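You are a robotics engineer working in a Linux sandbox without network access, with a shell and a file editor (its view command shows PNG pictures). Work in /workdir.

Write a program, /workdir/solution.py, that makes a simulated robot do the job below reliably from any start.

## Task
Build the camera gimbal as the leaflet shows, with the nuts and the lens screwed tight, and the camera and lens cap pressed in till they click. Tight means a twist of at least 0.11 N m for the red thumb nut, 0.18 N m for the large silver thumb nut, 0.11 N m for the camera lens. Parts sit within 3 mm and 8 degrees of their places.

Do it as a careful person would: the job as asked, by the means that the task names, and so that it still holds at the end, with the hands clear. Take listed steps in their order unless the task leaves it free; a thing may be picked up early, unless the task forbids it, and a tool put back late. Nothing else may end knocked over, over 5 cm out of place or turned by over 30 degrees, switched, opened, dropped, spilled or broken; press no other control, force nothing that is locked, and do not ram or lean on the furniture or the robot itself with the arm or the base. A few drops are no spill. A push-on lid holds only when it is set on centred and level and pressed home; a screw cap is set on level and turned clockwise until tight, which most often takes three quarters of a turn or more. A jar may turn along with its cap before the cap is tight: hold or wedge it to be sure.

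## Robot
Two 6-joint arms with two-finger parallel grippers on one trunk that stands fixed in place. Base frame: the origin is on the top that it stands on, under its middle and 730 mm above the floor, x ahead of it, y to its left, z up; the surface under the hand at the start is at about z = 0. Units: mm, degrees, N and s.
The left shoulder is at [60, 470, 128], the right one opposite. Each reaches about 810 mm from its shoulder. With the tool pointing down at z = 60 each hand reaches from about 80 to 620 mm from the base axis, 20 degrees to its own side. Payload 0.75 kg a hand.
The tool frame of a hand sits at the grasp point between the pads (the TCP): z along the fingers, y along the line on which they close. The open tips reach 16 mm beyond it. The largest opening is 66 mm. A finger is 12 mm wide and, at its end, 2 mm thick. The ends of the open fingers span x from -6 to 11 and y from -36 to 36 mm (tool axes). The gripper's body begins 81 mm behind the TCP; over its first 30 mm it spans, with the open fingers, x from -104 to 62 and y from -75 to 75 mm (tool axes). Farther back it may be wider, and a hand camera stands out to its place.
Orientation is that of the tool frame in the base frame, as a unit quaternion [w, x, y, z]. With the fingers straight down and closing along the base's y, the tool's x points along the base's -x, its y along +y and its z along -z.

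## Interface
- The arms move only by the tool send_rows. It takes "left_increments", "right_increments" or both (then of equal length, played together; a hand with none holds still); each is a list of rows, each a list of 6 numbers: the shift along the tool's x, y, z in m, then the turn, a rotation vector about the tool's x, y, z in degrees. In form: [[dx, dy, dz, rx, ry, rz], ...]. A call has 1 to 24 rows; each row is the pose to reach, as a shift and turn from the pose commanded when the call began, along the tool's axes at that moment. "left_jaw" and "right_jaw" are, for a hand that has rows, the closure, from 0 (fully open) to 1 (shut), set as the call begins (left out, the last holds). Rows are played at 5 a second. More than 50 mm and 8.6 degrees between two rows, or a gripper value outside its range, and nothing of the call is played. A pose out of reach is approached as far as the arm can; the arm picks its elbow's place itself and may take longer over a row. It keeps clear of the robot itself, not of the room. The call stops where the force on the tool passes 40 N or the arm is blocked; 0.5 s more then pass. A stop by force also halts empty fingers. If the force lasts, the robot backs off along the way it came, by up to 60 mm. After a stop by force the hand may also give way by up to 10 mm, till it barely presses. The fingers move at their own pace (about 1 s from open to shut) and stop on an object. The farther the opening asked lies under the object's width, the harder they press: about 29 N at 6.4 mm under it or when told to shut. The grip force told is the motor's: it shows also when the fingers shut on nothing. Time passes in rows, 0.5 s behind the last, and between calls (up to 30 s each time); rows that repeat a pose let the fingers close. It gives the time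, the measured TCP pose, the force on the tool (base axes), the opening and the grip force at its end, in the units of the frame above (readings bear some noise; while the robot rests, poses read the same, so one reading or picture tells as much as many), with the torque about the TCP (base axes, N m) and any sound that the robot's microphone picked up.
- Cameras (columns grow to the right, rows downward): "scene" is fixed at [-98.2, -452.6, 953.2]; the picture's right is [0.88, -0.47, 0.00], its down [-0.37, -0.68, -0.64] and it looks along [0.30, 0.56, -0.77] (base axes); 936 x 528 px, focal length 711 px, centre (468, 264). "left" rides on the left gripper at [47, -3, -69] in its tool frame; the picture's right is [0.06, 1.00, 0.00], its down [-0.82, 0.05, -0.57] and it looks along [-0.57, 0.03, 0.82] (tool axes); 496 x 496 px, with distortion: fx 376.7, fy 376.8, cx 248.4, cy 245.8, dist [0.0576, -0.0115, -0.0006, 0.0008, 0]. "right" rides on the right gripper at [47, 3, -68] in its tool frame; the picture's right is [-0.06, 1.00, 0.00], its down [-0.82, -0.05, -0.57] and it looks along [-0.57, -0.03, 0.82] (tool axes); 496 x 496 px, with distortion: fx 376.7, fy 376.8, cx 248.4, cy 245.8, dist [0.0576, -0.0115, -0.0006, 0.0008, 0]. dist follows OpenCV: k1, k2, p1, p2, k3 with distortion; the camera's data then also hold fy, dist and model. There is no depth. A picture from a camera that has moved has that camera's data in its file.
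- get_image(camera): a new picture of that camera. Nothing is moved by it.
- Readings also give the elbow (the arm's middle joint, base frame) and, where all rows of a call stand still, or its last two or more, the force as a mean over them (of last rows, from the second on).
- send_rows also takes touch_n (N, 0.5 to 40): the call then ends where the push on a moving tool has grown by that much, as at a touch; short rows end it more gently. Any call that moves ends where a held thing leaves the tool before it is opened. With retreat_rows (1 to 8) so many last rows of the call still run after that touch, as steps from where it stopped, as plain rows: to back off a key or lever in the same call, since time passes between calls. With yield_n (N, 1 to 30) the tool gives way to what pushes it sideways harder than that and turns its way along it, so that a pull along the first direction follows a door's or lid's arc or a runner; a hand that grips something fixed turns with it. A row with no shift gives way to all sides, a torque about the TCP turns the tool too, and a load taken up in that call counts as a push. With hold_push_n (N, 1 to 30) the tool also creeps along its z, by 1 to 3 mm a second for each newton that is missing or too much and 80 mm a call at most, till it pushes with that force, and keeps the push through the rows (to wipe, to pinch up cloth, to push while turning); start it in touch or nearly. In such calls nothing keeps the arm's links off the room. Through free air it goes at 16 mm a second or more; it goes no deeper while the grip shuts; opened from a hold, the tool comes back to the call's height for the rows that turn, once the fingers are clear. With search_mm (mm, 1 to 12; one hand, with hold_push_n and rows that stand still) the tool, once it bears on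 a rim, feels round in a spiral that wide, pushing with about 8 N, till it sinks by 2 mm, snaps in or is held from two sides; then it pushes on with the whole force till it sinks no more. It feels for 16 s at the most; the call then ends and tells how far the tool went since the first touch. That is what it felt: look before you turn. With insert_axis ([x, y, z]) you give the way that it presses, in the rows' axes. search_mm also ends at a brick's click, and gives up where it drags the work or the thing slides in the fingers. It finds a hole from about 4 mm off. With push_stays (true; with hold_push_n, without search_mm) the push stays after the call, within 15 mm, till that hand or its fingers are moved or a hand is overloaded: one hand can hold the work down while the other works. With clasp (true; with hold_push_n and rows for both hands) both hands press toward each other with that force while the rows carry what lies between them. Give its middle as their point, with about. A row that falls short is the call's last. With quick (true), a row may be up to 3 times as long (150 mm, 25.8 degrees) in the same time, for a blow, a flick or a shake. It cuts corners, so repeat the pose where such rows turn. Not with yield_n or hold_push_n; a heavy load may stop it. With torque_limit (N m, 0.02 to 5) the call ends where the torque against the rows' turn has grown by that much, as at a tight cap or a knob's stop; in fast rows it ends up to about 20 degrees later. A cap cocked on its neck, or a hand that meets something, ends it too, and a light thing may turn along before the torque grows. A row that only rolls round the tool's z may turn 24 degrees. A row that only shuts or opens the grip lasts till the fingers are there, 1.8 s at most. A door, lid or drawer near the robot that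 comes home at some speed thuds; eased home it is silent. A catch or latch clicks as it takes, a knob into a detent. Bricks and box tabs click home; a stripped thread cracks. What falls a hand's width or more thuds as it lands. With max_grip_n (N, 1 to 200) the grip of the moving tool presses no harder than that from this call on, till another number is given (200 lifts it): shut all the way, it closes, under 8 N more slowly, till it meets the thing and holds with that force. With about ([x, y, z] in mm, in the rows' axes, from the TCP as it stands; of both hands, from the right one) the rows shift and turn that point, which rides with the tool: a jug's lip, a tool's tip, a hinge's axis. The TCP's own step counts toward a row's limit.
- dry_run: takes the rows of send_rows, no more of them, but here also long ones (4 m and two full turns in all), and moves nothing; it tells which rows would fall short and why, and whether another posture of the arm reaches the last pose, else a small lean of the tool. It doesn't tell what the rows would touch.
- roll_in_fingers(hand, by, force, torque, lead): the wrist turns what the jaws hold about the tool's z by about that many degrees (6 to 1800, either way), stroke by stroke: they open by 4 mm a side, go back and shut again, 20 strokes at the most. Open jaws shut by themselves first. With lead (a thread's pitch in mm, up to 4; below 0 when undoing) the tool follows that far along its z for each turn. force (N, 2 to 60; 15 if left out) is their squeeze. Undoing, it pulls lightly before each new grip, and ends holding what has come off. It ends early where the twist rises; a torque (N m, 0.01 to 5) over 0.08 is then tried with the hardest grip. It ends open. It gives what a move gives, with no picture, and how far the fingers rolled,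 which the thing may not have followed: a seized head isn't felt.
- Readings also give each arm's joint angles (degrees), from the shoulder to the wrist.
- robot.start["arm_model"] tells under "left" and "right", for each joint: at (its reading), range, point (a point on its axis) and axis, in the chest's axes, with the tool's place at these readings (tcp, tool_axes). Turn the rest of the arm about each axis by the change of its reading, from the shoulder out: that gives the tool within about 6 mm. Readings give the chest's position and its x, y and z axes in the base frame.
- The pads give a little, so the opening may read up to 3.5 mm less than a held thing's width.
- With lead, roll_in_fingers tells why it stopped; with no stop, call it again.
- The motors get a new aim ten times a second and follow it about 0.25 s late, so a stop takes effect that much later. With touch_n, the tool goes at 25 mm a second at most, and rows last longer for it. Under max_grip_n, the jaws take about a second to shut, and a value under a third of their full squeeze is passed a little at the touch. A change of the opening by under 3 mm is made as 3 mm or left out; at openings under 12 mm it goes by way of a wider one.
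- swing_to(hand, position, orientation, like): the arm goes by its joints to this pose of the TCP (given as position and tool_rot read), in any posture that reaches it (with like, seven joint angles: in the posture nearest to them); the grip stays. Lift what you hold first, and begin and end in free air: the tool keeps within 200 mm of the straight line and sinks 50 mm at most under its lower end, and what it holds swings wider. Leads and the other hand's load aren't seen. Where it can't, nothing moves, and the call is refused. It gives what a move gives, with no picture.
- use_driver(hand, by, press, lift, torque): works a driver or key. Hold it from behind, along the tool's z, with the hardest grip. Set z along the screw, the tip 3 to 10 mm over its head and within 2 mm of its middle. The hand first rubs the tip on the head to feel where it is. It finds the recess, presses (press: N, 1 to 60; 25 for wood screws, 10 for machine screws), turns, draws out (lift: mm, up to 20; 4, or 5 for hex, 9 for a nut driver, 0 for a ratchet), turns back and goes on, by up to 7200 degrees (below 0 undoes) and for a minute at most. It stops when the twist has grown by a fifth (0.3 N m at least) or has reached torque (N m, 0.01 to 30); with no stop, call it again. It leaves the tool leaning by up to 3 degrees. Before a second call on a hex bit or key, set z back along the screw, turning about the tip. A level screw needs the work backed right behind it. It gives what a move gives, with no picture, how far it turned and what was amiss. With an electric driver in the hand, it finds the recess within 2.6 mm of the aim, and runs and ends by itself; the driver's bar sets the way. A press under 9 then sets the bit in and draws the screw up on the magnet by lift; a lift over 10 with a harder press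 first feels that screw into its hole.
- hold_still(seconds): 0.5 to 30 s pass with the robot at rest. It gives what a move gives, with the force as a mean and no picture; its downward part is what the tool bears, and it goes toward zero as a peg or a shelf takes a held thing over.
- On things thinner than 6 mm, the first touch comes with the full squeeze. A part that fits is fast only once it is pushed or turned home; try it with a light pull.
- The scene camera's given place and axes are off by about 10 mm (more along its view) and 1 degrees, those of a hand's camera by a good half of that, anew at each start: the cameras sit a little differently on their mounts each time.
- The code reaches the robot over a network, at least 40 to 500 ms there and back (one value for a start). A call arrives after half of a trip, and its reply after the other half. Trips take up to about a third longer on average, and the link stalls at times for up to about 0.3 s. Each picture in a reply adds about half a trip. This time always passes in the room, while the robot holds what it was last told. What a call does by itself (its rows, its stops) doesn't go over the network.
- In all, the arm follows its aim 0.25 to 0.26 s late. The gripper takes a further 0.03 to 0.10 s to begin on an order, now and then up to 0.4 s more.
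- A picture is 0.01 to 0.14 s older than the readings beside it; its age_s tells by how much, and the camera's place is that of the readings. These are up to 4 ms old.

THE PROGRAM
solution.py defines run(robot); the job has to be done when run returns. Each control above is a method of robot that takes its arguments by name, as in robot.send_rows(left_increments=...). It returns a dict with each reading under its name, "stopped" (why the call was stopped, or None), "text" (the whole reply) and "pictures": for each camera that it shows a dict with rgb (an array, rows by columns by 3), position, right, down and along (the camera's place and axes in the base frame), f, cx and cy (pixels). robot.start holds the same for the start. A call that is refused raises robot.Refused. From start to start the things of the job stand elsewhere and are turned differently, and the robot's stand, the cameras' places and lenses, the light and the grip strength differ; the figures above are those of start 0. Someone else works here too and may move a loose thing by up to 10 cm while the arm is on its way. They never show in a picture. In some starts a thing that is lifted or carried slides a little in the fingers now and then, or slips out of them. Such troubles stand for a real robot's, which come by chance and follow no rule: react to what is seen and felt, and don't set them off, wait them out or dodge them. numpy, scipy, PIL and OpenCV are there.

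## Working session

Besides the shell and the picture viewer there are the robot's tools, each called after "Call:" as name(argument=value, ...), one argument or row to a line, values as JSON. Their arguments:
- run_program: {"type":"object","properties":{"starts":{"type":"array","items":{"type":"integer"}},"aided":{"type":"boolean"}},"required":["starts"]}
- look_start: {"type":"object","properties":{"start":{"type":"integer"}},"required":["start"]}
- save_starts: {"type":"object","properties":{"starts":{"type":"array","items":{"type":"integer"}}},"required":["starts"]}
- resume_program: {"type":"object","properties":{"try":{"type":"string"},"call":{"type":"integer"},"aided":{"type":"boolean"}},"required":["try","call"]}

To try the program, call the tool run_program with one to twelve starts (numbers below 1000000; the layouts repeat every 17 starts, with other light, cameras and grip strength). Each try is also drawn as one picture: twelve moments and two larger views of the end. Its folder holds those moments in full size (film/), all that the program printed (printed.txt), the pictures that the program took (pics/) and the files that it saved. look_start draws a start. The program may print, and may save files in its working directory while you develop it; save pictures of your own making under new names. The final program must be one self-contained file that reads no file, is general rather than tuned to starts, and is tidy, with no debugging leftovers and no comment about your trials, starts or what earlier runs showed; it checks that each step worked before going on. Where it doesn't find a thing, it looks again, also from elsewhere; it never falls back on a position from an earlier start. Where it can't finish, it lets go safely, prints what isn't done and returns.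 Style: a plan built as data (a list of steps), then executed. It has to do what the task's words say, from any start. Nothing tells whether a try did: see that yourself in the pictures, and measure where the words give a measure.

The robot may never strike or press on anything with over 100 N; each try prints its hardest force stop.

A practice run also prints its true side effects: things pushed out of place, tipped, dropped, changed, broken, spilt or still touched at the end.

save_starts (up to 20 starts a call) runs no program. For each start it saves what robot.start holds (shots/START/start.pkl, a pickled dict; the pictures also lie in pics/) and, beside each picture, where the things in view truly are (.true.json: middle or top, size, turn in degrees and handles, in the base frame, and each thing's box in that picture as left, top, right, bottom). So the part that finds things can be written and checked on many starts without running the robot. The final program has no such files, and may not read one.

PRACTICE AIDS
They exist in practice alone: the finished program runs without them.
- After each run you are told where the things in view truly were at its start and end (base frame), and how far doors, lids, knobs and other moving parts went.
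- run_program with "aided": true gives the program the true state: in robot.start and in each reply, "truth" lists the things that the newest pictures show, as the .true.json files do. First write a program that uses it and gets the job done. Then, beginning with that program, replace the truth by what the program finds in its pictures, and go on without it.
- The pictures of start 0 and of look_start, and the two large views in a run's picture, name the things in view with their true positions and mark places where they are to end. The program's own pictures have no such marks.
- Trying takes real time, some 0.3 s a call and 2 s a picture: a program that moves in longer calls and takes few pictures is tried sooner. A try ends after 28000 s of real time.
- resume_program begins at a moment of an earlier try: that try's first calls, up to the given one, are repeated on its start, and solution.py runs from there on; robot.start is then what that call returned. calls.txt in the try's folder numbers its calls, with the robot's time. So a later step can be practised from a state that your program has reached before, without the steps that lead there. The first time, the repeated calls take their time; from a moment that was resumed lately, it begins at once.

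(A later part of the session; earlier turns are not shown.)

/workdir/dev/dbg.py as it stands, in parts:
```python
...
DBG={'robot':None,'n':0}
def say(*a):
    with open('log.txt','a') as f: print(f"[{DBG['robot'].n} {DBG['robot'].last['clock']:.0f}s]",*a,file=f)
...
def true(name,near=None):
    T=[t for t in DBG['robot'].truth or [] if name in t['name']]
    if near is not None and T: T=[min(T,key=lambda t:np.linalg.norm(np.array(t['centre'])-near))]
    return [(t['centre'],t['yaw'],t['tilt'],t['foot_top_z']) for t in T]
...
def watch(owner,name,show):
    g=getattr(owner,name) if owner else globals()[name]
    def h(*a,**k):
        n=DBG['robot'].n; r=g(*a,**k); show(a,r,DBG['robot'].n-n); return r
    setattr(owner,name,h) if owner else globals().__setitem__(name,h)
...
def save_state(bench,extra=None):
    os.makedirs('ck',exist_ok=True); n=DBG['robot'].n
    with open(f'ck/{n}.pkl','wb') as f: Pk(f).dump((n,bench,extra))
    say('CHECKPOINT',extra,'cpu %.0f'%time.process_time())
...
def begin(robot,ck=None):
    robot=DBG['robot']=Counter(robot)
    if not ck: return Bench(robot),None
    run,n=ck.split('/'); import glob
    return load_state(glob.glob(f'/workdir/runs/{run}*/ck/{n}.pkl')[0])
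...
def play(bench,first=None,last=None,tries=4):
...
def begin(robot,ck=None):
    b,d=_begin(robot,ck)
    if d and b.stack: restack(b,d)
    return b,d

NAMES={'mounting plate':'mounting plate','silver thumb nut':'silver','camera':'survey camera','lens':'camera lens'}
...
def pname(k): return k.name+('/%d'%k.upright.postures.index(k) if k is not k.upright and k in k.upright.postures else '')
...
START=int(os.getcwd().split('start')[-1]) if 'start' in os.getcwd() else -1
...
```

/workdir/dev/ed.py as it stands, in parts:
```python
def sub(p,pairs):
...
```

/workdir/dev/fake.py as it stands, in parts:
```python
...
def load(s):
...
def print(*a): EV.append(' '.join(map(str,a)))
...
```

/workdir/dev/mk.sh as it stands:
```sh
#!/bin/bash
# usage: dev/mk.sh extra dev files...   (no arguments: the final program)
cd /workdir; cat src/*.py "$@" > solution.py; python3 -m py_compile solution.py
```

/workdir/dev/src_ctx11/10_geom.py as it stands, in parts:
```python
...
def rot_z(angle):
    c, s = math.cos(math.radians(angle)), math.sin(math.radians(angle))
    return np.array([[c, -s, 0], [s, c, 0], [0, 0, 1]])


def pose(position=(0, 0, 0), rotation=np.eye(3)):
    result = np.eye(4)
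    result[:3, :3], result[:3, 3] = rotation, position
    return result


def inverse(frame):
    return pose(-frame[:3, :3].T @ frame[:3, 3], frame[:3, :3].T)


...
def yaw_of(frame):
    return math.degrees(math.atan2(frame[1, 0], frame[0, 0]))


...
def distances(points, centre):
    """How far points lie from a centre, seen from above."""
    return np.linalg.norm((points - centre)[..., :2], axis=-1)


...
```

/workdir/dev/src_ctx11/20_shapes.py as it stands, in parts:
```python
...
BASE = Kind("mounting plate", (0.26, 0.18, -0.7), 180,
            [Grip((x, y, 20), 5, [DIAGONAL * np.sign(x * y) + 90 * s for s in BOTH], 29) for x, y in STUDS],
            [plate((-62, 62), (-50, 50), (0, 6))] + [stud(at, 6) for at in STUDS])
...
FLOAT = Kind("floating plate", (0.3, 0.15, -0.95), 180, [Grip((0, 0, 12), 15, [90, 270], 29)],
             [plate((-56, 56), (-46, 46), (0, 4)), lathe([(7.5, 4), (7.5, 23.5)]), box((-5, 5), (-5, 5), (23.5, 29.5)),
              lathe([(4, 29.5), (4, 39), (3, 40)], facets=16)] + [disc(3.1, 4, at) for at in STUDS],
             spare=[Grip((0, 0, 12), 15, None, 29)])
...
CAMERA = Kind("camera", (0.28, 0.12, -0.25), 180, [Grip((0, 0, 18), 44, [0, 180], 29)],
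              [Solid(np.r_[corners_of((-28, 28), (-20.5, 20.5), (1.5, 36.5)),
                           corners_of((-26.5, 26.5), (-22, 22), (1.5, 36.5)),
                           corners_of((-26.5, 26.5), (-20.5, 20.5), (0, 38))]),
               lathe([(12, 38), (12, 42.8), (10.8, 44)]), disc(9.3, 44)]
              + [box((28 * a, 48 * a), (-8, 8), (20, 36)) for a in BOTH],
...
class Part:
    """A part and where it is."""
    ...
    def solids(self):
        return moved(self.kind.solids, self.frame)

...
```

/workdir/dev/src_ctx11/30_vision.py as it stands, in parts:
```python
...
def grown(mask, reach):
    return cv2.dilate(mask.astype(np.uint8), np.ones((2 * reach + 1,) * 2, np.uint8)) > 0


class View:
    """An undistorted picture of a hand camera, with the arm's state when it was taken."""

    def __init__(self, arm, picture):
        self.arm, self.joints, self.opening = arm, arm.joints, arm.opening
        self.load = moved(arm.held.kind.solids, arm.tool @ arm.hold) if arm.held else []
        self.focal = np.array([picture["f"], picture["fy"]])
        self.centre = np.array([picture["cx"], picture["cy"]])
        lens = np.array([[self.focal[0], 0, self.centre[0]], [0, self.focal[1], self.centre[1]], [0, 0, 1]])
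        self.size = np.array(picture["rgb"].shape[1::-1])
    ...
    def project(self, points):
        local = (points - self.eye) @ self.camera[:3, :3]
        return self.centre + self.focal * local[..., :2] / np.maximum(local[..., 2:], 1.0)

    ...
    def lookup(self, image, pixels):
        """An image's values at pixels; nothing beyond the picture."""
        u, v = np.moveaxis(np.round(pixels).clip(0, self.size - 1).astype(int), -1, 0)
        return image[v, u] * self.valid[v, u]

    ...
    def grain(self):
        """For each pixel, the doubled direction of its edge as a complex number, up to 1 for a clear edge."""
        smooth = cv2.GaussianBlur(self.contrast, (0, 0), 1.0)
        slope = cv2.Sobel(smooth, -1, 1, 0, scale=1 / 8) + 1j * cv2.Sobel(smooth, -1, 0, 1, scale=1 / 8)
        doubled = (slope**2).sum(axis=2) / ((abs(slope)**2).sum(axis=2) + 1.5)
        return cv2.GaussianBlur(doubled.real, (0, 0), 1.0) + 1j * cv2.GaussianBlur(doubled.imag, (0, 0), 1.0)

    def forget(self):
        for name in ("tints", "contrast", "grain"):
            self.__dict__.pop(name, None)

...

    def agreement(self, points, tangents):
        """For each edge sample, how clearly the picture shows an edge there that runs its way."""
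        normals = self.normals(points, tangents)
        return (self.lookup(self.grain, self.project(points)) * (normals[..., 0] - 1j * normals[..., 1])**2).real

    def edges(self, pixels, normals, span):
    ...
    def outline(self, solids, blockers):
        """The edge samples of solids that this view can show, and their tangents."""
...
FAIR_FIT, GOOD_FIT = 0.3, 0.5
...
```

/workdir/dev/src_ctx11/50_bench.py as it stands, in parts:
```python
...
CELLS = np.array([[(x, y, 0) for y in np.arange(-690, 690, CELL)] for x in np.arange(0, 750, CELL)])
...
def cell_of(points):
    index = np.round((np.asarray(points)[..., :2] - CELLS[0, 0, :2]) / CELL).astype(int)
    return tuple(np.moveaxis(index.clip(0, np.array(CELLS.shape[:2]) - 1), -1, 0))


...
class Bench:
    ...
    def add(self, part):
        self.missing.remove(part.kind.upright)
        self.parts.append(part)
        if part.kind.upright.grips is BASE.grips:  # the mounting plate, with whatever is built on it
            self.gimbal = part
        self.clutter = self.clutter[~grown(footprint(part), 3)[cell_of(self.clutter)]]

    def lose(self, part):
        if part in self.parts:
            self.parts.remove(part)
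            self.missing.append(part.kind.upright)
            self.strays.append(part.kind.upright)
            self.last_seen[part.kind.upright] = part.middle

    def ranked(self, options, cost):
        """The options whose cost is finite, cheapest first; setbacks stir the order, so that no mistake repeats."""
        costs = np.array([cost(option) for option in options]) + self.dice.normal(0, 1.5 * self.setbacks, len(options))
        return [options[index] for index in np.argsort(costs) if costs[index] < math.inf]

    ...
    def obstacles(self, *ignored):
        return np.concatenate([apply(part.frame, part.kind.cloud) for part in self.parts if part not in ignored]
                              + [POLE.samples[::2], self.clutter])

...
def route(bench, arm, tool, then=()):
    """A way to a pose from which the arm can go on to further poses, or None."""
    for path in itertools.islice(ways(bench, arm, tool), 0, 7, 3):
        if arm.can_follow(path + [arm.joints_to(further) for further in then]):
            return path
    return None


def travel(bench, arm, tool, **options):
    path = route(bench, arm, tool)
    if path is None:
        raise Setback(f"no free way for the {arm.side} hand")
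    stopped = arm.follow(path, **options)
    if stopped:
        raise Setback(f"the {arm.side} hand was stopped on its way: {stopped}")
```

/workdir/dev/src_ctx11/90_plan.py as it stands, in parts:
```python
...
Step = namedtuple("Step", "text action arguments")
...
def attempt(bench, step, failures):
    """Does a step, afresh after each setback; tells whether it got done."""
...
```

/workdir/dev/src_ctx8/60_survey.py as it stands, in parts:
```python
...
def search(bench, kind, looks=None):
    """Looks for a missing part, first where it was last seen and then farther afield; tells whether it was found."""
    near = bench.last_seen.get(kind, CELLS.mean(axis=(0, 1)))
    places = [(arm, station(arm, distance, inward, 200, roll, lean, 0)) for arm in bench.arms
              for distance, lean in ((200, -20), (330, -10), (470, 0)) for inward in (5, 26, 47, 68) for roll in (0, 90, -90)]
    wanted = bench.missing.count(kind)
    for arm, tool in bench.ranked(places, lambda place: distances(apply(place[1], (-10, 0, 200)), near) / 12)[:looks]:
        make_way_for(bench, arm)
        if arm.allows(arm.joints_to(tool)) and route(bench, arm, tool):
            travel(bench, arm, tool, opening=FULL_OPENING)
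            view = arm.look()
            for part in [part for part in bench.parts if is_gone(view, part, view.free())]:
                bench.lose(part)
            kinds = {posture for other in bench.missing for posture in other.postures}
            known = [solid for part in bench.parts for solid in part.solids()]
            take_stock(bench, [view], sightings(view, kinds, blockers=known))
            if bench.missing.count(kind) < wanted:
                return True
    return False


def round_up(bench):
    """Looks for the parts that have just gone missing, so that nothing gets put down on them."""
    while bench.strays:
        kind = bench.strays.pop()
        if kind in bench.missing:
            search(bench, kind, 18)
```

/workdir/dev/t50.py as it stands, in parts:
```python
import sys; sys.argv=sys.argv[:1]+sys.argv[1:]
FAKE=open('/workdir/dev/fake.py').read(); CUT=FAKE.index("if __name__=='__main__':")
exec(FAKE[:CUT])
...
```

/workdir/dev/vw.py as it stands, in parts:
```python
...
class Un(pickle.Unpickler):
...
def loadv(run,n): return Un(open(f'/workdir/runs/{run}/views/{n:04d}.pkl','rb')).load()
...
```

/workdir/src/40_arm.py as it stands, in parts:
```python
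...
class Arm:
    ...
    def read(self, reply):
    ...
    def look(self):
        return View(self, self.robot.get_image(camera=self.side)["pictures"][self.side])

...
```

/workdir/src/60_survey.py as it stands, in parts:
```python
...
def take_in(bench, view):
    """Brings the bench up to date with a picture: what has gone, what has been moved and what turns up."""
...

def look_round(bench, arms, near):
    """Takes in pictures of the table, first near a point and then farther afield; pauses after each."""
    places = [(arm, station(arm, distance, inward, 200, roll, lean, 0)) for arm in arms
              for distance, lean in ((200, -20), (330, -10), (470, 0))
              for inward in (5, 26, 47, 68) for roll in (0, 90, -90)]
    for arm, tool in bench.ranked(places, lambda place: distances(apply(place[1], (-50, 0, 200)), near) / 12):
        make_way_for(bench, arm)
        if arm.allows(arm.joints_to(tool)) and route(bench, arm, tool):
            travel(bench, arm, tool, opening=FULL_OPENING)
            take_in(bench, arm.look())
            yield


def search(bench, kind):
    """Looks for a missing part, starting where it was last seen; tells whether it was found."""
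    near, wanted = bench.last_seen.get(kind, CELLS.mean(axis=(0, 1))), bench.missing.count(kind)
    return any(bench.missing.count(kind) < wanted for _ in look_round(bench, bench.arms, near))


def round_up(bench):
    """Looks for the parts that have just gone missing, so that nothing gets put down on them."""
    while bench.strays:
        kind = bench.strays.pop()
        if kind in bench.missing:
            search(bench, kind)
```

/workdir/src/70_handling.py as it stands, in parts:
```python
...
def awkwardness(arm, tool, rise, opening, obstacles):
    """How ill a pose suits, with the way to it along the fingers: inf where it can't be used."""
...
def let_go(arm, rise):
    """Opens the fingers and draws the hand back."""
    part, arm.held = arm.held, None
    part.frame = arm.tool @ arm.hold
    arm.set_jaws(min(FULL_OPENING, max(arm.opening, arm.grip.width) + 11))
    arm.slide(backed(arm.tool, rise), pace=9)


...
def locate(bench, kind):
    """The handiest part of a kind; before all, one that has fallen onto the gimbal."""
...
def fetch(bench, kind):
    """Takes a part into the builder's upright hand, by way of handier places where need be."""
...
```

```bash
cd /workdir && cp -r src dev/src_v3 && grep -n "def grown\|def cell_of\|def blurred\|GaussianBlur" src/*.py && cat > /tmp/ed1.py <<'EOF'
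import sys; sys.path.insert(0,'/workdir/dev')
from ed import sub
sub('/workdir/src/30_vision.py',[
('''class View:
''','''def blurred(grain, sigma):
    return cv2.GaussianBlur(grain.real, (0, 0), sigma) + 1j * cv2.GaussianBlur(grain.imag, (0, 0), sigma)


class View:
'''),
('''        doubled = (slope**2).sum(axis=2) / ((abs(slope)**2).sum(axis=2) + 1.5)
        return cv2.GaussianBlur(doubled.real, (0, 0), 1.0) + 1j * cv2.GaussianBlur(doubled.imag, (0, 0), 1.0)
''','''        return blurred((slope**2).sum(axis=2) / ((abs(slope)**2).sum(axis=2) + 1.5), 1.0)
'''),
('''    def agreement(self, points, tangents):
        """For each edge sample, how clearly the picture shows an edge there that runs its way."""
        normals = self.normals(points, tangents)
        return (self.lookup(self.grain, self.project(points)) * (normals[..., 0] - 1j * normals[..., 1])**2).real
''','''    def agreement(self, points, tangents, grain=None):
        """For each edge sample, how clearly the picture shows an edge there that runs its way."""
        normals, grain = self.normals(points, tangents), self.grain if grain is None else grain
        return (self.lookup(grain, self.project(points)) * (normals[..., 0] - 1j * normals[..., 1])**2).real
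''')])
sub('/workdir/src/60_survey.py',[
('''def look_round(bench, arms, near):
    """Takes in pictures of the table, first near a point and then farther afield; pauses after each."""
''','''def look_round(bench, arms, near):
    """Takes in and yields pictures of the table, first near a point and then farther afield."""
'''),
('''            take_in(bench, arm.look())
            yield

''','''            view = arm.look()
            take_in(bench, view)
            yield view


Clues = namedtuple("Clues", "view free grain gaps")


def clues_in(bench, view):
    """The edges in a view that no known part accounts for, and how deep each pixel lies in bare mat."""
    free, explained = view.free(), np.zeros_like(view.valid)
    points = view.outline([solid for part in bench.parts for solid in part.solids()], [])[0]
    explained[tuple(view.project(points).round().astype(int).T[::-1])] = True
    grain = (view.grain * (free & ~grown(explained, 3))).astype(np.complex64)
    view.forget()
    return Clues(view, free, grain, distance_transform_edt(view.bare & free).astype(np.float32))


def turns_of(poses):
    """The transposed rotations of poses that are given by their place, tilt and yaw."""
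    tilts, yaws = (Rotation.from_rotvec(poses[:, 3:] * axes, degrees=True) for axes in ([1, 1, 0], [0, 0, 1]))
    return (tilts * yaws).inv().as_matrix()


def perches(bench, kind, points, clues):
    """Random poses on and against the known parts, in which no view shows bare mat at a part's points."""
    spans = np.array([[part.kind.radius + kind.radius] * 2 + [part.kind.height / 2, 35, 35, 180]
                      for part in bench.parts])
    under = bench.dice.choice(len(spans), 400000, p=spans.prod(axis=1) / spans.prod(axis=1).sum())
    poses = bench.dice.uniform(-spans[under], spans[under])
    poses[:, :3] += np.array([part.middle for part in bench.parts])[under]
    places = points @ turns_of(poses) + poses[:, None, :3]
    kept = np.flatnonzero(bench.open_mat[cell_of(poses)] & (places[..., 2].min(axis=1) > -3))
    for view, _, _, gaps in clues:
        kept = kept[view.lookup(gaps, view.project(places[kept])).max(axis=1) < 14]
    return poses[kept[:20000]]


def merits_of(poses, points, tangents, clues, blur):
    """How well a part's edge samples suit all the views in each of these poses, to within blur pixels."""
    turns, total, seen = turns_of(poses), np.zeros(len(poses)), np.full(len(poses), 100.0)
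    for view, free, grain, gaps in clues:
        near = view.lookup(free, view.project(poses[:, :3])) & (np.linalg.norm(poses[:, :3] - view.eye, axis=1) < 400)
        places = points @ turns[near] + poses[near, None, :3]
        edges = view.agreement(places, tangents @ turns[near], blurred(grain, blur)) * math.hypot(1, blur / 2)
        pixels = view.project(places)
        total[near] += (edges - (view.lookup(gaps, pixels) / (2 * blur + 2)).clip(0, 1)**2).sum(axis=1)
        seen[near] += view.lookup(free, pixels).sum(axis=1)
    return total / seen


def rummage(bench, kind, views):
    """Enters a part that lies tilted on others, if trial and error finds a pose that the views agree on."""
    samples = [np.stack([solid.samples, solid.tangents], axis=1)[solid.outline([0, 0, 300])] for solid in kind.solids]
    points, tangents = bench.dice.permutation(np.concatenate(samples))[:60].swapaxes(0, 1)
    clues = [clues_in(bench, view) for view in views]
    poses = perches(bench, kind, points[:12], clues)
    for blur in np.geomspace(8, 1, 10):
        poses = np.r_[poses, bench.dice.normal(poses[:150].repeat(20, axis=0), blur / 2)]
        merits = merits_of(poses, points, tangents, clues, blur)
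        poses = poses[np.argsort(-merits)[:150]]
    if merits.max() > FAIR_FIT:
        bench.add(Part(kind, pose(poses[0, :3], turns_of(poses)[0].T)))

'''),
('''    near, wanted = bench.last_seen.get(kind, CELLS.mean(axis=(0, 1))), bench.missing.count(kind)
    return any(bench.missing.count(kind) < wanted for _ in look_round(bench, bench.arms, near))
''','''    near, wanted, views = bench.last_seen.get(kind, CELLS.mean(axis=(0, 1))), bench.missing.count(kind), []
    for view in look_round(bench, bench.arms, near):
        if bench.missing.count(kind) < wanted:
            return True
        view.forget()
        views.append(view)
    for posture in kind.postures:
        if posture.askew and kind in bench.last_seen:
            rummage(bench, posture, views)
    return bench.missing.count(kind) < wanted
''')])
EOF
python3 /tmp/ed1.py && awk 'length>120' src/*.py; cat > dev/t56.py <<'EOF'
from vw import *
import time
C={18:((390,308,41),BASE,165,49,26),19:((364,179,40),BASE,163,173,23),20:((363,345,45),FLOAT,404,77,21),21:((315,332,53),FLOAT,379,69,30),22:((325,349,54),FLOAT,404,51,17),23:((349,261,52),FLOAT,375,59,31),46:((348,340,134),CAMERA,1339,-17,0)}
def data(s):
    c,kind,n,yaw,tilt=C[s]; run=f'063_start{s}'
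    f=max(glob.glob(f'runs/{run}/ck/*.pkl'),key=lambda p:int(os.path.basename(p)[:-4])); b=Un(open(f,'rb')).load()[1]
    ns=[int(os.path.basename(f)[:4]) for f in sorted(glob.glob(f'runs/{run}/views/*.pkl'))]
    return b,[loadv(run,k)[0] for k in ns if k>n]
_m=merits_of
def merits_of(*a):
    global LAST
    LAST=_m(*a); return LAST
for a in sys.argv[1:]:
    s=int(a.split(':')[0]); c,kind,n,yaw,tilt=C[s]; b,views=data(s); t=time.time()
    if ':' in a: kind=globals()[a.split(':')[1]]
    b.add=lambda p: print('   found',p.middle,'yaw %.0f tilt %.0f'%(yaw_of(p.frame),math.degrees(math.acos(p.frame[2,2]))))
    rummage(b,[k for k in kind.postures if k.askew][0],views); print(a,len(views),'merit %.2f'%LAST.max(),'true',c,yaw,tilt,'%.0fs'%(time.time()-t),flush=True)
EOF
(python3 dev/t56.py 18 19 20 21 18:YOKE 20:MOTOR 20:CAP 46:FLOAT > /tmp/a.txt 2>&1 & python3 dev/t56.py 22 23 46 19:CAMERA 46:MOTOR 46:CAP 46:BASE 46:YOKE > /tmp/b.txt 2>&1; wait); cat /tmp/a.txt /tmp/b.txt
```

```text
src/30_vision.py:7:    light = np.log(cv2.GaussianBlur(rgb.astype(np.float32), (0, 0), 0.7) + 6)
src/30_vision.py:17:    i, j = np.unravel_index(cv2.GaussianBlur(counts, (0, 0), 1.0).argmax(), counts.shape)
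src/30_vision.py:21:def grown(mask, reach):
src/30_vision.py:106:        smooth = cv2.GaussianBlur(self.contrast, (0, 0), 1.0)
src/30_vision.py:109:        return cv2.GaussianBlur(doubled.real, (0, 0), 1.0) + 1j * cv2.GaussianBlur(doubled.imag, (0, 0), 1.0)
src/50_bench.py:10:def cell_of(points):
   found [386.73 307.46  39.91] yaw 49 tilt 26
Traceback (most recent call last):
  File "/workdir/dev/t56.py", line 17, in <module>
    rummage(b,[k for k in kind.postures if k.askew][0],views); print(a,len(views),'merit %.2f'%LAST.max(),'true',c,yaw,tilt,'%.0fs'%(time.time()-t),flush=True)
                                                                                               ^^^^
NameError: name 'LAST' is not defined
   found [ 637.16 -314.18   63.82] yaw -175 tilt 40
Traceback (most recent call last):
  File "/workdir/dev/t56.py", line 17, in <module>
    rummage(b,[k for k in kind.postures if k.askew][0],views); print(a,len(views),'merit %.2f'%LAST.max(),'true',c,yaw,tilt,'%.0fs'%(time.time()-t),flush=True)
                                                                                               ^^^^
NameError: name 'LAST' is not defined
```

```bash
cd /workdir && cat > /tmp/ed2.py <<'EOF'
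import sys; sys.path.insert(0,'/workdir/dev')
from ed import sub
sub('/workdir/src/60_survey.py',[
('''def perches(bench, kind, points, clues):
    """Random poses on and against the known parts, in which no view shows bare mat at a part's points."""
    spans = np.array([[part.kind.radius + kind.radius] * 2 + [part.kind.height / 2, 35, 35, 180]
                      for part in bench.parts])
    under = bench.dice.choice(len(spans), 400000, p=spans.prod(axis=1) / spans.prod(axis=1).sum())
    poses = bench.dice.uniform(-spans[under], spans[under])
    poses[:, :3] += np.array([part.middle for part in bench.parts])[under]
    places''','''def perches(bench, near, points, clues):
    """Random poses round a place in which no view shows bare mat at a part's points."""
    level = max(part.kind.height for part in bench.parts) / 2
    poses = bench.dice.uniform(-1, 1, (400000, 6)) * [130, 130, level, 35, 35, 180] + [*near[:2], level, 0, 0, 0]
    places'''),
('''        near = view.lookup(free, view.project(poses[:, :3])) & (np.linalg.norm(poses[:, :3] - view.eye, axis=1) < 400)
        places = points @ turns[near] + poses[near, None, :3]
        edges = view.agreement(places, tangents @ turns[near], blurred(grain, blur)) * math.hypot(1, blur / 2)
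        pixels = view.project(places)
        total[near] += (edges - (view.lookup(gaps, pixels) / (2 * blur + 2)).clip(0, 1)**2).sum(axis=1)
        seen[near] += view.lookup(free, pixels).sum(axis=1)
''','''        shown = view.lookup(free, view.project(poses[:, :3]))
        places = points @ turns[shown] + poses[shown, None, :3]
        edges = view.agreement(places, tangents @ turns[shown], blurred(grain, blur)) * math.hypot(1, blur / 2)
        pixels = view.project(places)
        total[shown] += (edges - (view.lookup(gaps, pixels) / (2 * blur + 2)).clip(0, 1)**2).sum(axis=1)
        seen[shown] += view.lookup(free, pixels).sum(axis=1)
'''),
('''def rummage(bench, kind, views):''','''def rummage(bench, kind, near, views):'''),
('''    clues = [clues_in(bench, view) for view in views]
    poses = perches(bench, kind, points[:12], clues)
''','''    clues = [clues_in(bench, view) for view in views if distances(view.eye, near) < 260]
    poses = perches(bench, near, points[:12], clues)
'''),
('''            rummage(bench, posture, views)''','''            rummage(bench, posture, near, views)''')])
EOF
python3 /tmp/ed2.py; python3 - <<'EOF'
s=open('/workdir/dev/t56.py').read()
s=s.replace("""def merits_of(*a):
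    global LAST
    LAST=_m(*a); return LAST
""","""def mo(*a):
    global LAST,NC
    LAST=_m(*a); NC=len(a[3]); return LAST
import vw; vw.merits_of=mo
""").replace("    if ':' in a:","    near=b.last_seen[kind]\n    if ':' in a:").replace("[0],views); print(a,len(views),","[0],near,views); print(a,NC,'near',near,")
open('/workdir/dev/t56.py','w').write(s)
EOF
(python3 dev/t56.py 18 19 20 21 18:YOKE 20:MOTOR 20:CAP 46:FLOAT > /tmp/a.txt 2>&1 & python3 dev/t56.py 22 23 46 19:CAMERA 46:MOTOR 46:CAP 46:BASE 46:YOKE > /tmp/b.txt 2>&1; wait); cat /tmp/a.txt /tmp/b.txt
```

```text
   found [386.94 306.77  40.09] yaw 50 tilt 26
18 29 near [402.65 297.34  86.89] merit 0.43 true (390, 308, 41) 49 26 15s
   found [361.85 179.18  39.02] yaw -7 tilt 24
19 27 near [367.07 208.67  82.7 ] merit 0.41 true (364, 179, 40) 173 23 12s
   found [363.49 342.2   43.68] yaw 77 tilt 21
20 28 near [355.03 362.19  86.85] merit 0.40 true (363, 345, 45) 77 21 13s
   found [316.32 330.21  52.55] yaw 69 tilt 30
21 26 near [344.07 337.26  83.82] merit 0.39 true (315, 332, 53) 69 30 12s
18:YOKE 29 near [402.65 297.34  86.89] merit 0.19 true (390, 308, 41) 49 26 12s
20:MOTOR 28 near [355.03 362.19  86.85] merit 0.17 true (363, 345, 45) 77 21 21s
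20:CAP 28 near [355.03 362.19  86.85] merit 0.17 true (363, 345, 45) 77 21 21s
46:FLOAT 29 near [355.44 342.73 154.49] merit 0.07 true (348, 340, 134) -17 0 13s
   found [327.59 344.96  54.3 ] yaw 50 tilt 17
22 28 near [323.5  349.8   88.94] merit 0.39 true (325, 349, 54) 51 17 12s
   found [339.53 264.43  51.59] yaw 60 tilt 31
23 31 near [335.53 272.79  82.72] merit 0.38 true (349, 261, 52) 59 31 13s
   found [354.7  341.88 133.65] yaw -17 tilt 1
46 29 near [355.44 342.73 154.49] merit 0.46 true (348, 340, 134) -17 0 15s
19:CAMERA 27 near [367.07 208.67  82.7 ] merit 0.25 true (364, 179, 40) 173 23 13s
46:MOTOR 29 near [355.44 342.73 154.49] merit 0.17 true (348, 340, 134) -17 0 17s
46:CAP 29 near [355.44 342.73 154.49] merit 0.11 true (348, 340, 134) -17 0 18s
46:BASE 29 near [355.44 342.73 154.49] merit 0.04 true (348, 340, 134) -17 0 14s
46:YOKE 29 near [355.44 342.73 154.49] merit 0.06 true (348, 340, 134) -17 0 14s
```

```bash
cd /workdir && cat dev/dbg.py; cat dev/e23.py; ls runs/063_start18/ck runs/063_start20/ck runs/063_start46/ck; grep -h "DROPPED\|missing" runs/063_start*/printed.txt; sed -n 160,170p runs/063_start18/calls.txt | cut -c1-160
```

```text
# ======================= dev only
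import pickle, os, time, json, sys, traceback
np.set_printoptions(suppress=True,precision=2,linewidth=220)
cv2.setNumThreads(1)
class Counter:
    def __init__(s,robot,n=0): s.r=robot; s.start=robot.start; s.Refused=robot.Refused; s.n=n; s.last=robot.start; s.truth=robot.start.get('truth')
    def __getattr__(s,name):
        f=getattr(s.r,name)
        def g(**kw):
            s.n+=1; out=f(**kw)
            if name=='dry_run':
                if 'fall short' in out['text']: say('  dry',out['text'][:200].replace('\n',' '))
                return out
            if name!='get_image': s.last=out
            elif out.get('truth'): s.truth=out['truth']
            t=[l for l in out['text'].split('\n') if 'out of reach' in l or l and not l.startswith(('left','right','chest','clock','truth','stops so far'))] if name!='get_image' else []
            if t: say('  >',name,{k:v for k,v in kw.items() if 'incr' not in k and k not in('position','orientation','like')},[l[:230] for l in t])
            return out
        return g
DBG={'robot':None,'n':0}
def say(*a):
    with open('log.txt','a') as f: print(f"[{DBG['robot'].n} {DBG['robot'].last['clock']:.0f}s]",*a,file=f)
def state(arm,tag=''):
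    r=DBG['robot'].last; say(tag,'tcp',arm.tool[:3,3],'tilt %.1f'%tilt_of(arm.tool),'q6 %.0f'%arm.joints[5],'w',arm.opening,'Fz',arm.push,'Mz',arm.twist,*(['part',(arm.tool@arm.hold)[:3,3]] if arm.held else []))
def true(name,near=None):
    T=[t for t in DBG['robot'].truth or [] if name in t['name']]
    if near is not None and T: T=[min(T,key=lambda t:np.linalg.norm(np.array(t['centre'])-near))]
    return [(t['centre'],t['yaw'],t['tilt'],t['foot_top_z']) for t in T]
_fit=fit
def fit(view,solids,frame,spread,steps=None,blockers=(),pivot=None,focus=None):
    f=_fit(view,solids,frame,spread,steps,blockers,pivot,focus); who=sys._getframe(1).f_code.co_name; n=DBG['robot'].n
    if who in('sightings','<genexpr>'): return f
    c=np.zeros(3) if pivot is None or who=='check_hold' else apply(inverse(frame),pivot[:3,3])
    say('  fit',who,'q %.2f n %d'%(f.quality,f.samples),'at',apply(f.frame,c),'moved',apply(f.frame,c)-apply(frame,c),turn_vector(f.frame[:3,:3]@frame[:3,:3].T).round(1))
    if DBG.get('im',(0,))[0] is not view: DBG['im']=(view,cv2.resize((255*(view.rgb[:,:,::-1]/255.)**.7).astype(np.uint8),None,fx=2,fy=2,interpolation=cv2.INTER_CUBIC),[0])
    _,im,k=DBG['im']; P=view.outline(moved(solids,f.frame),view.fingers()+list(blockers))[0]
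    if focus is not None: P=P[focus.moved(f.frame).distance(P)<0]
    for u in view.project(P): cv2.circle(im,tuple(np.round((u*2+.5)*8).astype(int)),10,[(0,255,255),(255,255,0),(255,0,255),(0,255,0)][k[0]%4],-1,cv2.LINE_AA,3)
    k[0]+=1; os.makedirs('fits',exist_ok=True); cv2.imwrite(f'fits/{n:04d}.jpg',im,[cv2.IMWRITE_JPEG_QUALITY,85])
    return f
def watch(owner,name,show):
    g=getattr(owner,name) if owner else globals()[name]
    def h(*a,**k):
        n=DBG['robot'].n; r=g(*a,**k); show(a,r,DBG['robot'].n-n); return r
    setattr(owner,name,h) if owner else globals().__setitem__(name,h)
watch(Arm,'settle',lambda a,r,n:say('  settle',n,r))
watch(Arm,'dip',lambda a,r,n:state(a[0],'  dip %.1f went %.1f'%(a[1],r)))
watch(Arm,'wiggle',lambda a,r,n:state(a[0],'  wiggle'))
watch(Arm,'feel_down',lambda a,r,n:state(a[0],'  feel_down %s %d'%(r,n)))
watch(Arm,"spin",lambda a,r,n:len(a)>2 and state(a[0],"  spin"))
watch(None,'wrench',lambda a,r,n:state(a[0],'  wrench %.3f %s'%(r,[l[5][2] for l in LOG[-n+1:]])))
watch(None,'pick_up',lambda a,r,n:state(a[1],' picked %s by %s lean %d at %s'%(a[2].kind.name,a[1].side,a[3].lean,a[2].frame[:2,3].round())))
watch(None,'put_down',lambda a,r,n:say(' put down'))
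watch(None,'choose_site',lambda a,r,n:say(' site',r,'base',a[1].middle))
watch(None,'search',lambda a,r,n:say(' search done',a[1].name,r,n))
watch(None,'calibrate',lambda a,r,n:say(' calib',*[x.errors for x in a[0]],*([np.array([apply(x.tool_at(q),TIPS)[2] for x,q in a[5]])] if len(a)>5 else [])))
watch(None,'survey',lambda a,r,n:say(' parts',[(p.kind.name,*p.frame[:2,3].round().astype(int).tolist()) for p in a[0].parts],'missing',[k.name for k in a[0].missing]))
KINDS={k.name:k for k in KIT}
class Pk(pickle.Pickler):
    def persistent_id(s,o):
        if o is DBG['robot']: return 'robot'
        if o is BASE.grips: return 'grips'
        if isinstance(o,Kind) and KINDS.get(o.name) is o: return o.name
        if isinstance(o,type) and o.__name__ in globals() and o.__module__==__name__: return 'class '+o.__name__
class Un(pickle.Unpickler):
    def persistent_load(s,k): return DBG['robot'] if k=='robot' else BASE.grips if k=='grips' else globals()[k[6:]] if k.startswith('class ') else KINDS[k]
def save_state(bench,extra=None):
    os.makedirs('ck',exist_ok=True); n=DBG['robot'].n
    with open(f'ck/{n}.pkl','wb') as f: Pk(f).dump((n,bench,extra))
    say('CHECKPOINT',extra,'cpu %.0f'%time.process_time())
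def load_state(path):
    DBG['robot'].n,bench,extra=Un(open(path,'rb')).load(); return bench,extra
LOG=[]
_send=Arm.send
def send(self,rows,opening=None,**o):
    r=_send(self,rows,opening,**o); s=self.side
    LOG.append((DBG['robot'].n,s,self.aim.copy(),self.joints.copy(),r.get(s+'_mean force',r[s+'_force']),r[s+'_moment'],self.way.copy(),self.opening,r['stopped']))
    return r
Arm.send=send
def dump(): pickle.dump(LOG,open('sends.pkl','wb'))
def begin(robot,ck=None):
    robot=DBG['robot']=Counter(robot)
    if not ck: return Bench(robot),None
    run,n=ck.split('/'); import glob
    return load_state(glob.glob(f'/workdir/runs/{run}*/ck/{n}.pkl')[0])
_print=print
def print(*a,**k):
    if 'file' in k: return _print(*a,**k)
    say('PRINT',*a); _print(*a)
def play(bench,first=None,last=None,tries=4):
    global TRIES; TRIES=tries
    plan=make_plan(); names=[s.text for s in plan]; F=(Setback,DBG['robot'].Refused)
    try:
        for step in plan[names.index(first)+1 if first else 0:names.index(last)+1 if last else None]:
            say('STEP',step.text)
            if not attempt(bench,step,F): print('GAVE UP',step.text); break
            save_state(bench,step.text); dump()
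        else:
            if not last: attempt(bench,Step('away',withdraw,[]),F); print('DONE')
    except Exception: print(traceback.format_exc()[-700:])
    dump()
_ls=load_state
def load_state(path):
    b,e=_ls(path)
    for a in b.arms: [a.__dict__.setdefault(k,v) for k,v in dict(adrift=True,clicked=False,source=None,posture=DBG['robot'].start[a.side+'_joint angles']).items()]
    return b,e
def restack(bench,done):
    plan=make_plan(); names=[s.text for s in plan]; bench.stack={}
    for s in plan[2:names.index(done)+1]:
        f=s.arguments[0]; bench.enter(f.name,Part(f.kind,pose((*f.at,f.rest if len(s.arguments)==1 else s.arguments[1]))))
_begin=begin
def begin(robot,ck=None):
    b,d=_begin(robot,ck)
    if d and b.stack: restack(b,d)
    return b,d

NAMES={'mounting plate':'mounting plate','silver thumb nut':'silver','camera':'survey camera','lens':'camera lens'}
_check_hold=check_hold
def check_hold(bench,view):
    arm=view.arm; k=arm.held.kind; was=view.tool@arm.hold; pivot=view.tool@pose(TIPS)
    f=_fit(view,k.solids,was,(4,0.5,4,2,10,3*(k.period>0)),grid((6,1),0,(6,2),0,(18,6),0),pivot=pivot)
    say('  HOLD',k.name,'q %.2f'%f.quality,difference(pivot,f.frame@inverse(was)@pivot).round(1),'w',arm.opening,'est',apply(was,(0,0,k.height/2)).round(1),'true',true(NAMES.get(k.name,k.name),was[:3,3]))
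    _check_hold(bench,view)
def tilt_of(frame): return math.degrees(math.acos(min(1.0, abs(frame[2, 2]))))
_ls2=load_state
def load_state(path):
    b,e=_ls2(path)
    for k,v in dict(strays=[],setbacks=0,dice=np.random.default_rng(1)).items(): b.__dict__.setdefault(k,v)
    for a in b.arms: a.__dict__.setdefault('grip',None)
    return b,e
def keep(view,tag):
    os.makedirs('views',exist_ok=True); v=copy.copy(view); v.forget(); v.__dict__.pop('bare',None); a=copy.copy(view.arm); a.held=a.grip=None; v.arm=a
    with open(f"views/{DBG['robot'].n:04d}.pkl",'wb') as f: Pk(f).dump((v,DBG['robot'].truth,tag,[(p.kind.upright.name,pname(p.kind),p.frame) for p in DBG['bench'].parts] if 'bench' in DBG else []))
def pname(k): return k.name+('/%d'%k.upright.postures.index(k) if k is not k.upright and k in k.upright.postures else '')
_take=take_stock
def take_stock(bench,views,seen):
    n=len(bench.parts); _take(bench,views,seen)
    if len(views)==1:
        keep(views[0],'search')
        for p in bench.parts[n:]: say('  found',pname(p.kind),p.middle.round(),'yaw %.0f'%yaw_of(p.frame),'true',true(NAMES.get(p.kind.name,p.kind.name),p.middle))
POSTURES={pname(p):p for k in KIT for p in k.postures}
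KINDS.update(POSTURES)
def _pid(s,o):
    if o is DBG['robot']: return 'robot'
    if o is BASE.grips: return 'grips'
    if isinstance(o,Kind) and KINDS.get(pname(o)) is o: return pname(o)
    if isinstance(o,type) and o.__name__ in globals() and o.__module__==__name__: return 'class '+o.__name__
Pk.persistent_id=_pid
START=int(os.getcwd().split('start')[-1]) if 'start' in os.getcwd() else -1
_off=off_colour
def off_colour(view,kind,mask):
    r=_off(view,kind,mask); who=sys._getframe(1).f_code.co_name
    if who=='strangeness': who=sys._getframe(2).f_code.co_name
    if who!='sightings' and (r>0.75 or who=='check_way_up'): say('  colour',who,pname(kind),'%.2f'%r,view.tints[mask&~view.bare].mean(0))
    return r
_cwu=check_way_up
def check_way_up(view,part,blockers):
    keep(view,'way up %s %s'%(pname(part.kind),part.frame[:2,3])); say('  way up?',pname(part.kind),true(NAMES.get(part.kind.name,part.kind.name),part.middle)); _cwu(view,part,blockers)
def run(robot):
    bench,done=begin(robot,None); DBG['bench']=bench
    play(bench,None,None,8)
runs/063_start18/ck:
150.pkl
165.pkl
462.pkl

runs/063_start20/ck:
148.pkl
197.pkl
230.pkl
255.pkl
321.pkl
390.pkl
404.pkl
702.pkl

runs/063_start46/ck:
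1011.pkl
1289.pkl
1339.pkl
150.pkl
1634.pkl
222.pkl
267.pkl
292.pkl
317.pkl
346.pkl
378.pkl
403.pkl
426.pkl
450.pkl
474.pkl
494.pkl
582.pkl
604.pkl
674.pkl
694.pkl
777.pkl
829.pkl
900.pkl
930.pkl
961.pkl
DROPPED at 165
missing ['mounting plate'] [([390.0, 308.0, 41.0], 49.0, 26, [-2.0, 84.0])]
DROPPED at 163
missing ['mounting plate'] [([364.0, 179.0, 40.0], 173.0, 23, [-2.0, 81.0])]
DROPPED at 404
missing ['floating plate'] [([363.0, 345.0, 45.0], 77.0, 21, [6.0, 83.0])]
DROPPED at 379
missing ['floating plate'] [([315.0, 332.0, 53.0], 69.0, 30, [0.0, 106.0])]
DROPPED at 404
missing ['floating plate'] [([325.0, 349.0, 54.0], 51.0, 17, [22.0, 87.0])]
DROPPED at 375
missing ['floating plate'] [([349.0, 261.0, 52.0], 59.0, 31, [0.0, 104.0])]
DROPPED at 1050
missing [] [([279.0, 172.0, 47.0], -113.0, 90, [19.0, 74.0])]
DROPPED at 1133
missing [] [([347.0, 178.0, 47.0], 41.0, 90, [18.0, 77.0])]
DROPPED at 996
missing ['yoke'] [([191.0, 254.0, 31.0], -164.0, 106, [0.0, 62.0])]
DROPPED at 1159
missing [] [([275.0, 233.0, 14.0], -84.0, 90, [0.0, 28.0])]
DROPPED at 1400
missing [] []
DROPPED at 1339
missing ['camera'] []
160 273.6 s send_rows
161 273.9 s dry_run
162 274.2 s dry_run
163 277.5 s send_rows
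164 278.8 s send_rows
165 280.9 s send_rows
166 281.1 s dry_run
167 281.3 s dry_run
168 283.5 s send_rows
169 283.6 s get_image
170 296.7 s dry_run
```

```bash
cd /workdir && cat > dev/e33.py <<'EOF'
DROPS={18:('find the parts',BASE,(30,10)),19:('find the parts',BASE,(-20,40)),
 20:('put on the blue damper 4',FLOAT,(25,3)),21:('put on the blue damper 4',FLOAT,(45,20)),22:('put on the blue damper 4',FLOAT,(5,40)),23:('put on the blue damper 4',FLOAT,(-70,10)),
 46:('tighten the silver thumb nut',CAMERA,(-40,12))}
ENDS={BASE:'put on the blue damper 1',FLOAT:'put on the floating plate',CAMERA:'press the camera home'}
watch(None,'rummage',lambda a,r,n:say(' rummage',[(pname(p.kind),p.middle) for p in a[0].parts if p.kind is a[1]],true(NAMES.get(a[1].name,a[1].name))))
def drop(bench,kind,at):
    arm=bench.builder; under=locate(bench,FLOAT) if kind is BASE else bench.gimbal
    fetch(bench,kind); part=arm.held
    F=[under.frame@pose((*at,under.kind.height+22),rot_z(y+17)) for y in range(0,360,30)]
    obs=bench.obstacles(part)
    for f in bench.ranked(F,lambda f:awkwardness(arm,f@inverse(arm.hold),40,60,obs)):
        if route(bench,arm,f@inverse(arm.hold)): break
    travel(bench,arm,f@inverse(arm.hold)); let_go(arm,50); bench.lose(part)
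def run(robot):
    bench,done=begin(robot,None); DBG['bench']=bench
    if START not in DROPS: return play(bench,None,'put on the blue damper 1',8)
    after,kind,at=DROPS[START]; play(bench,None,after,8)
    if not attempt(bench,Step('drop',drop,[kind,at]),(Setback,)): return
    save_state(bench,after); print('DROPPED at',DBG['robot'].n)
    bench.setbacks=0
    try: round_up(bench)
    except Setback as e: print(e)
    print('missing',[k.name for k in bench.missing],true(NAMES.get(kind.name,kind.name)))
    save_state(bench,after)
    if not bench.missing: play(bench,after,ENDS[kind],6)
EOF
dev/mk.sh dev/dbg.py dev/e33.py
```

```text
(no output)
```

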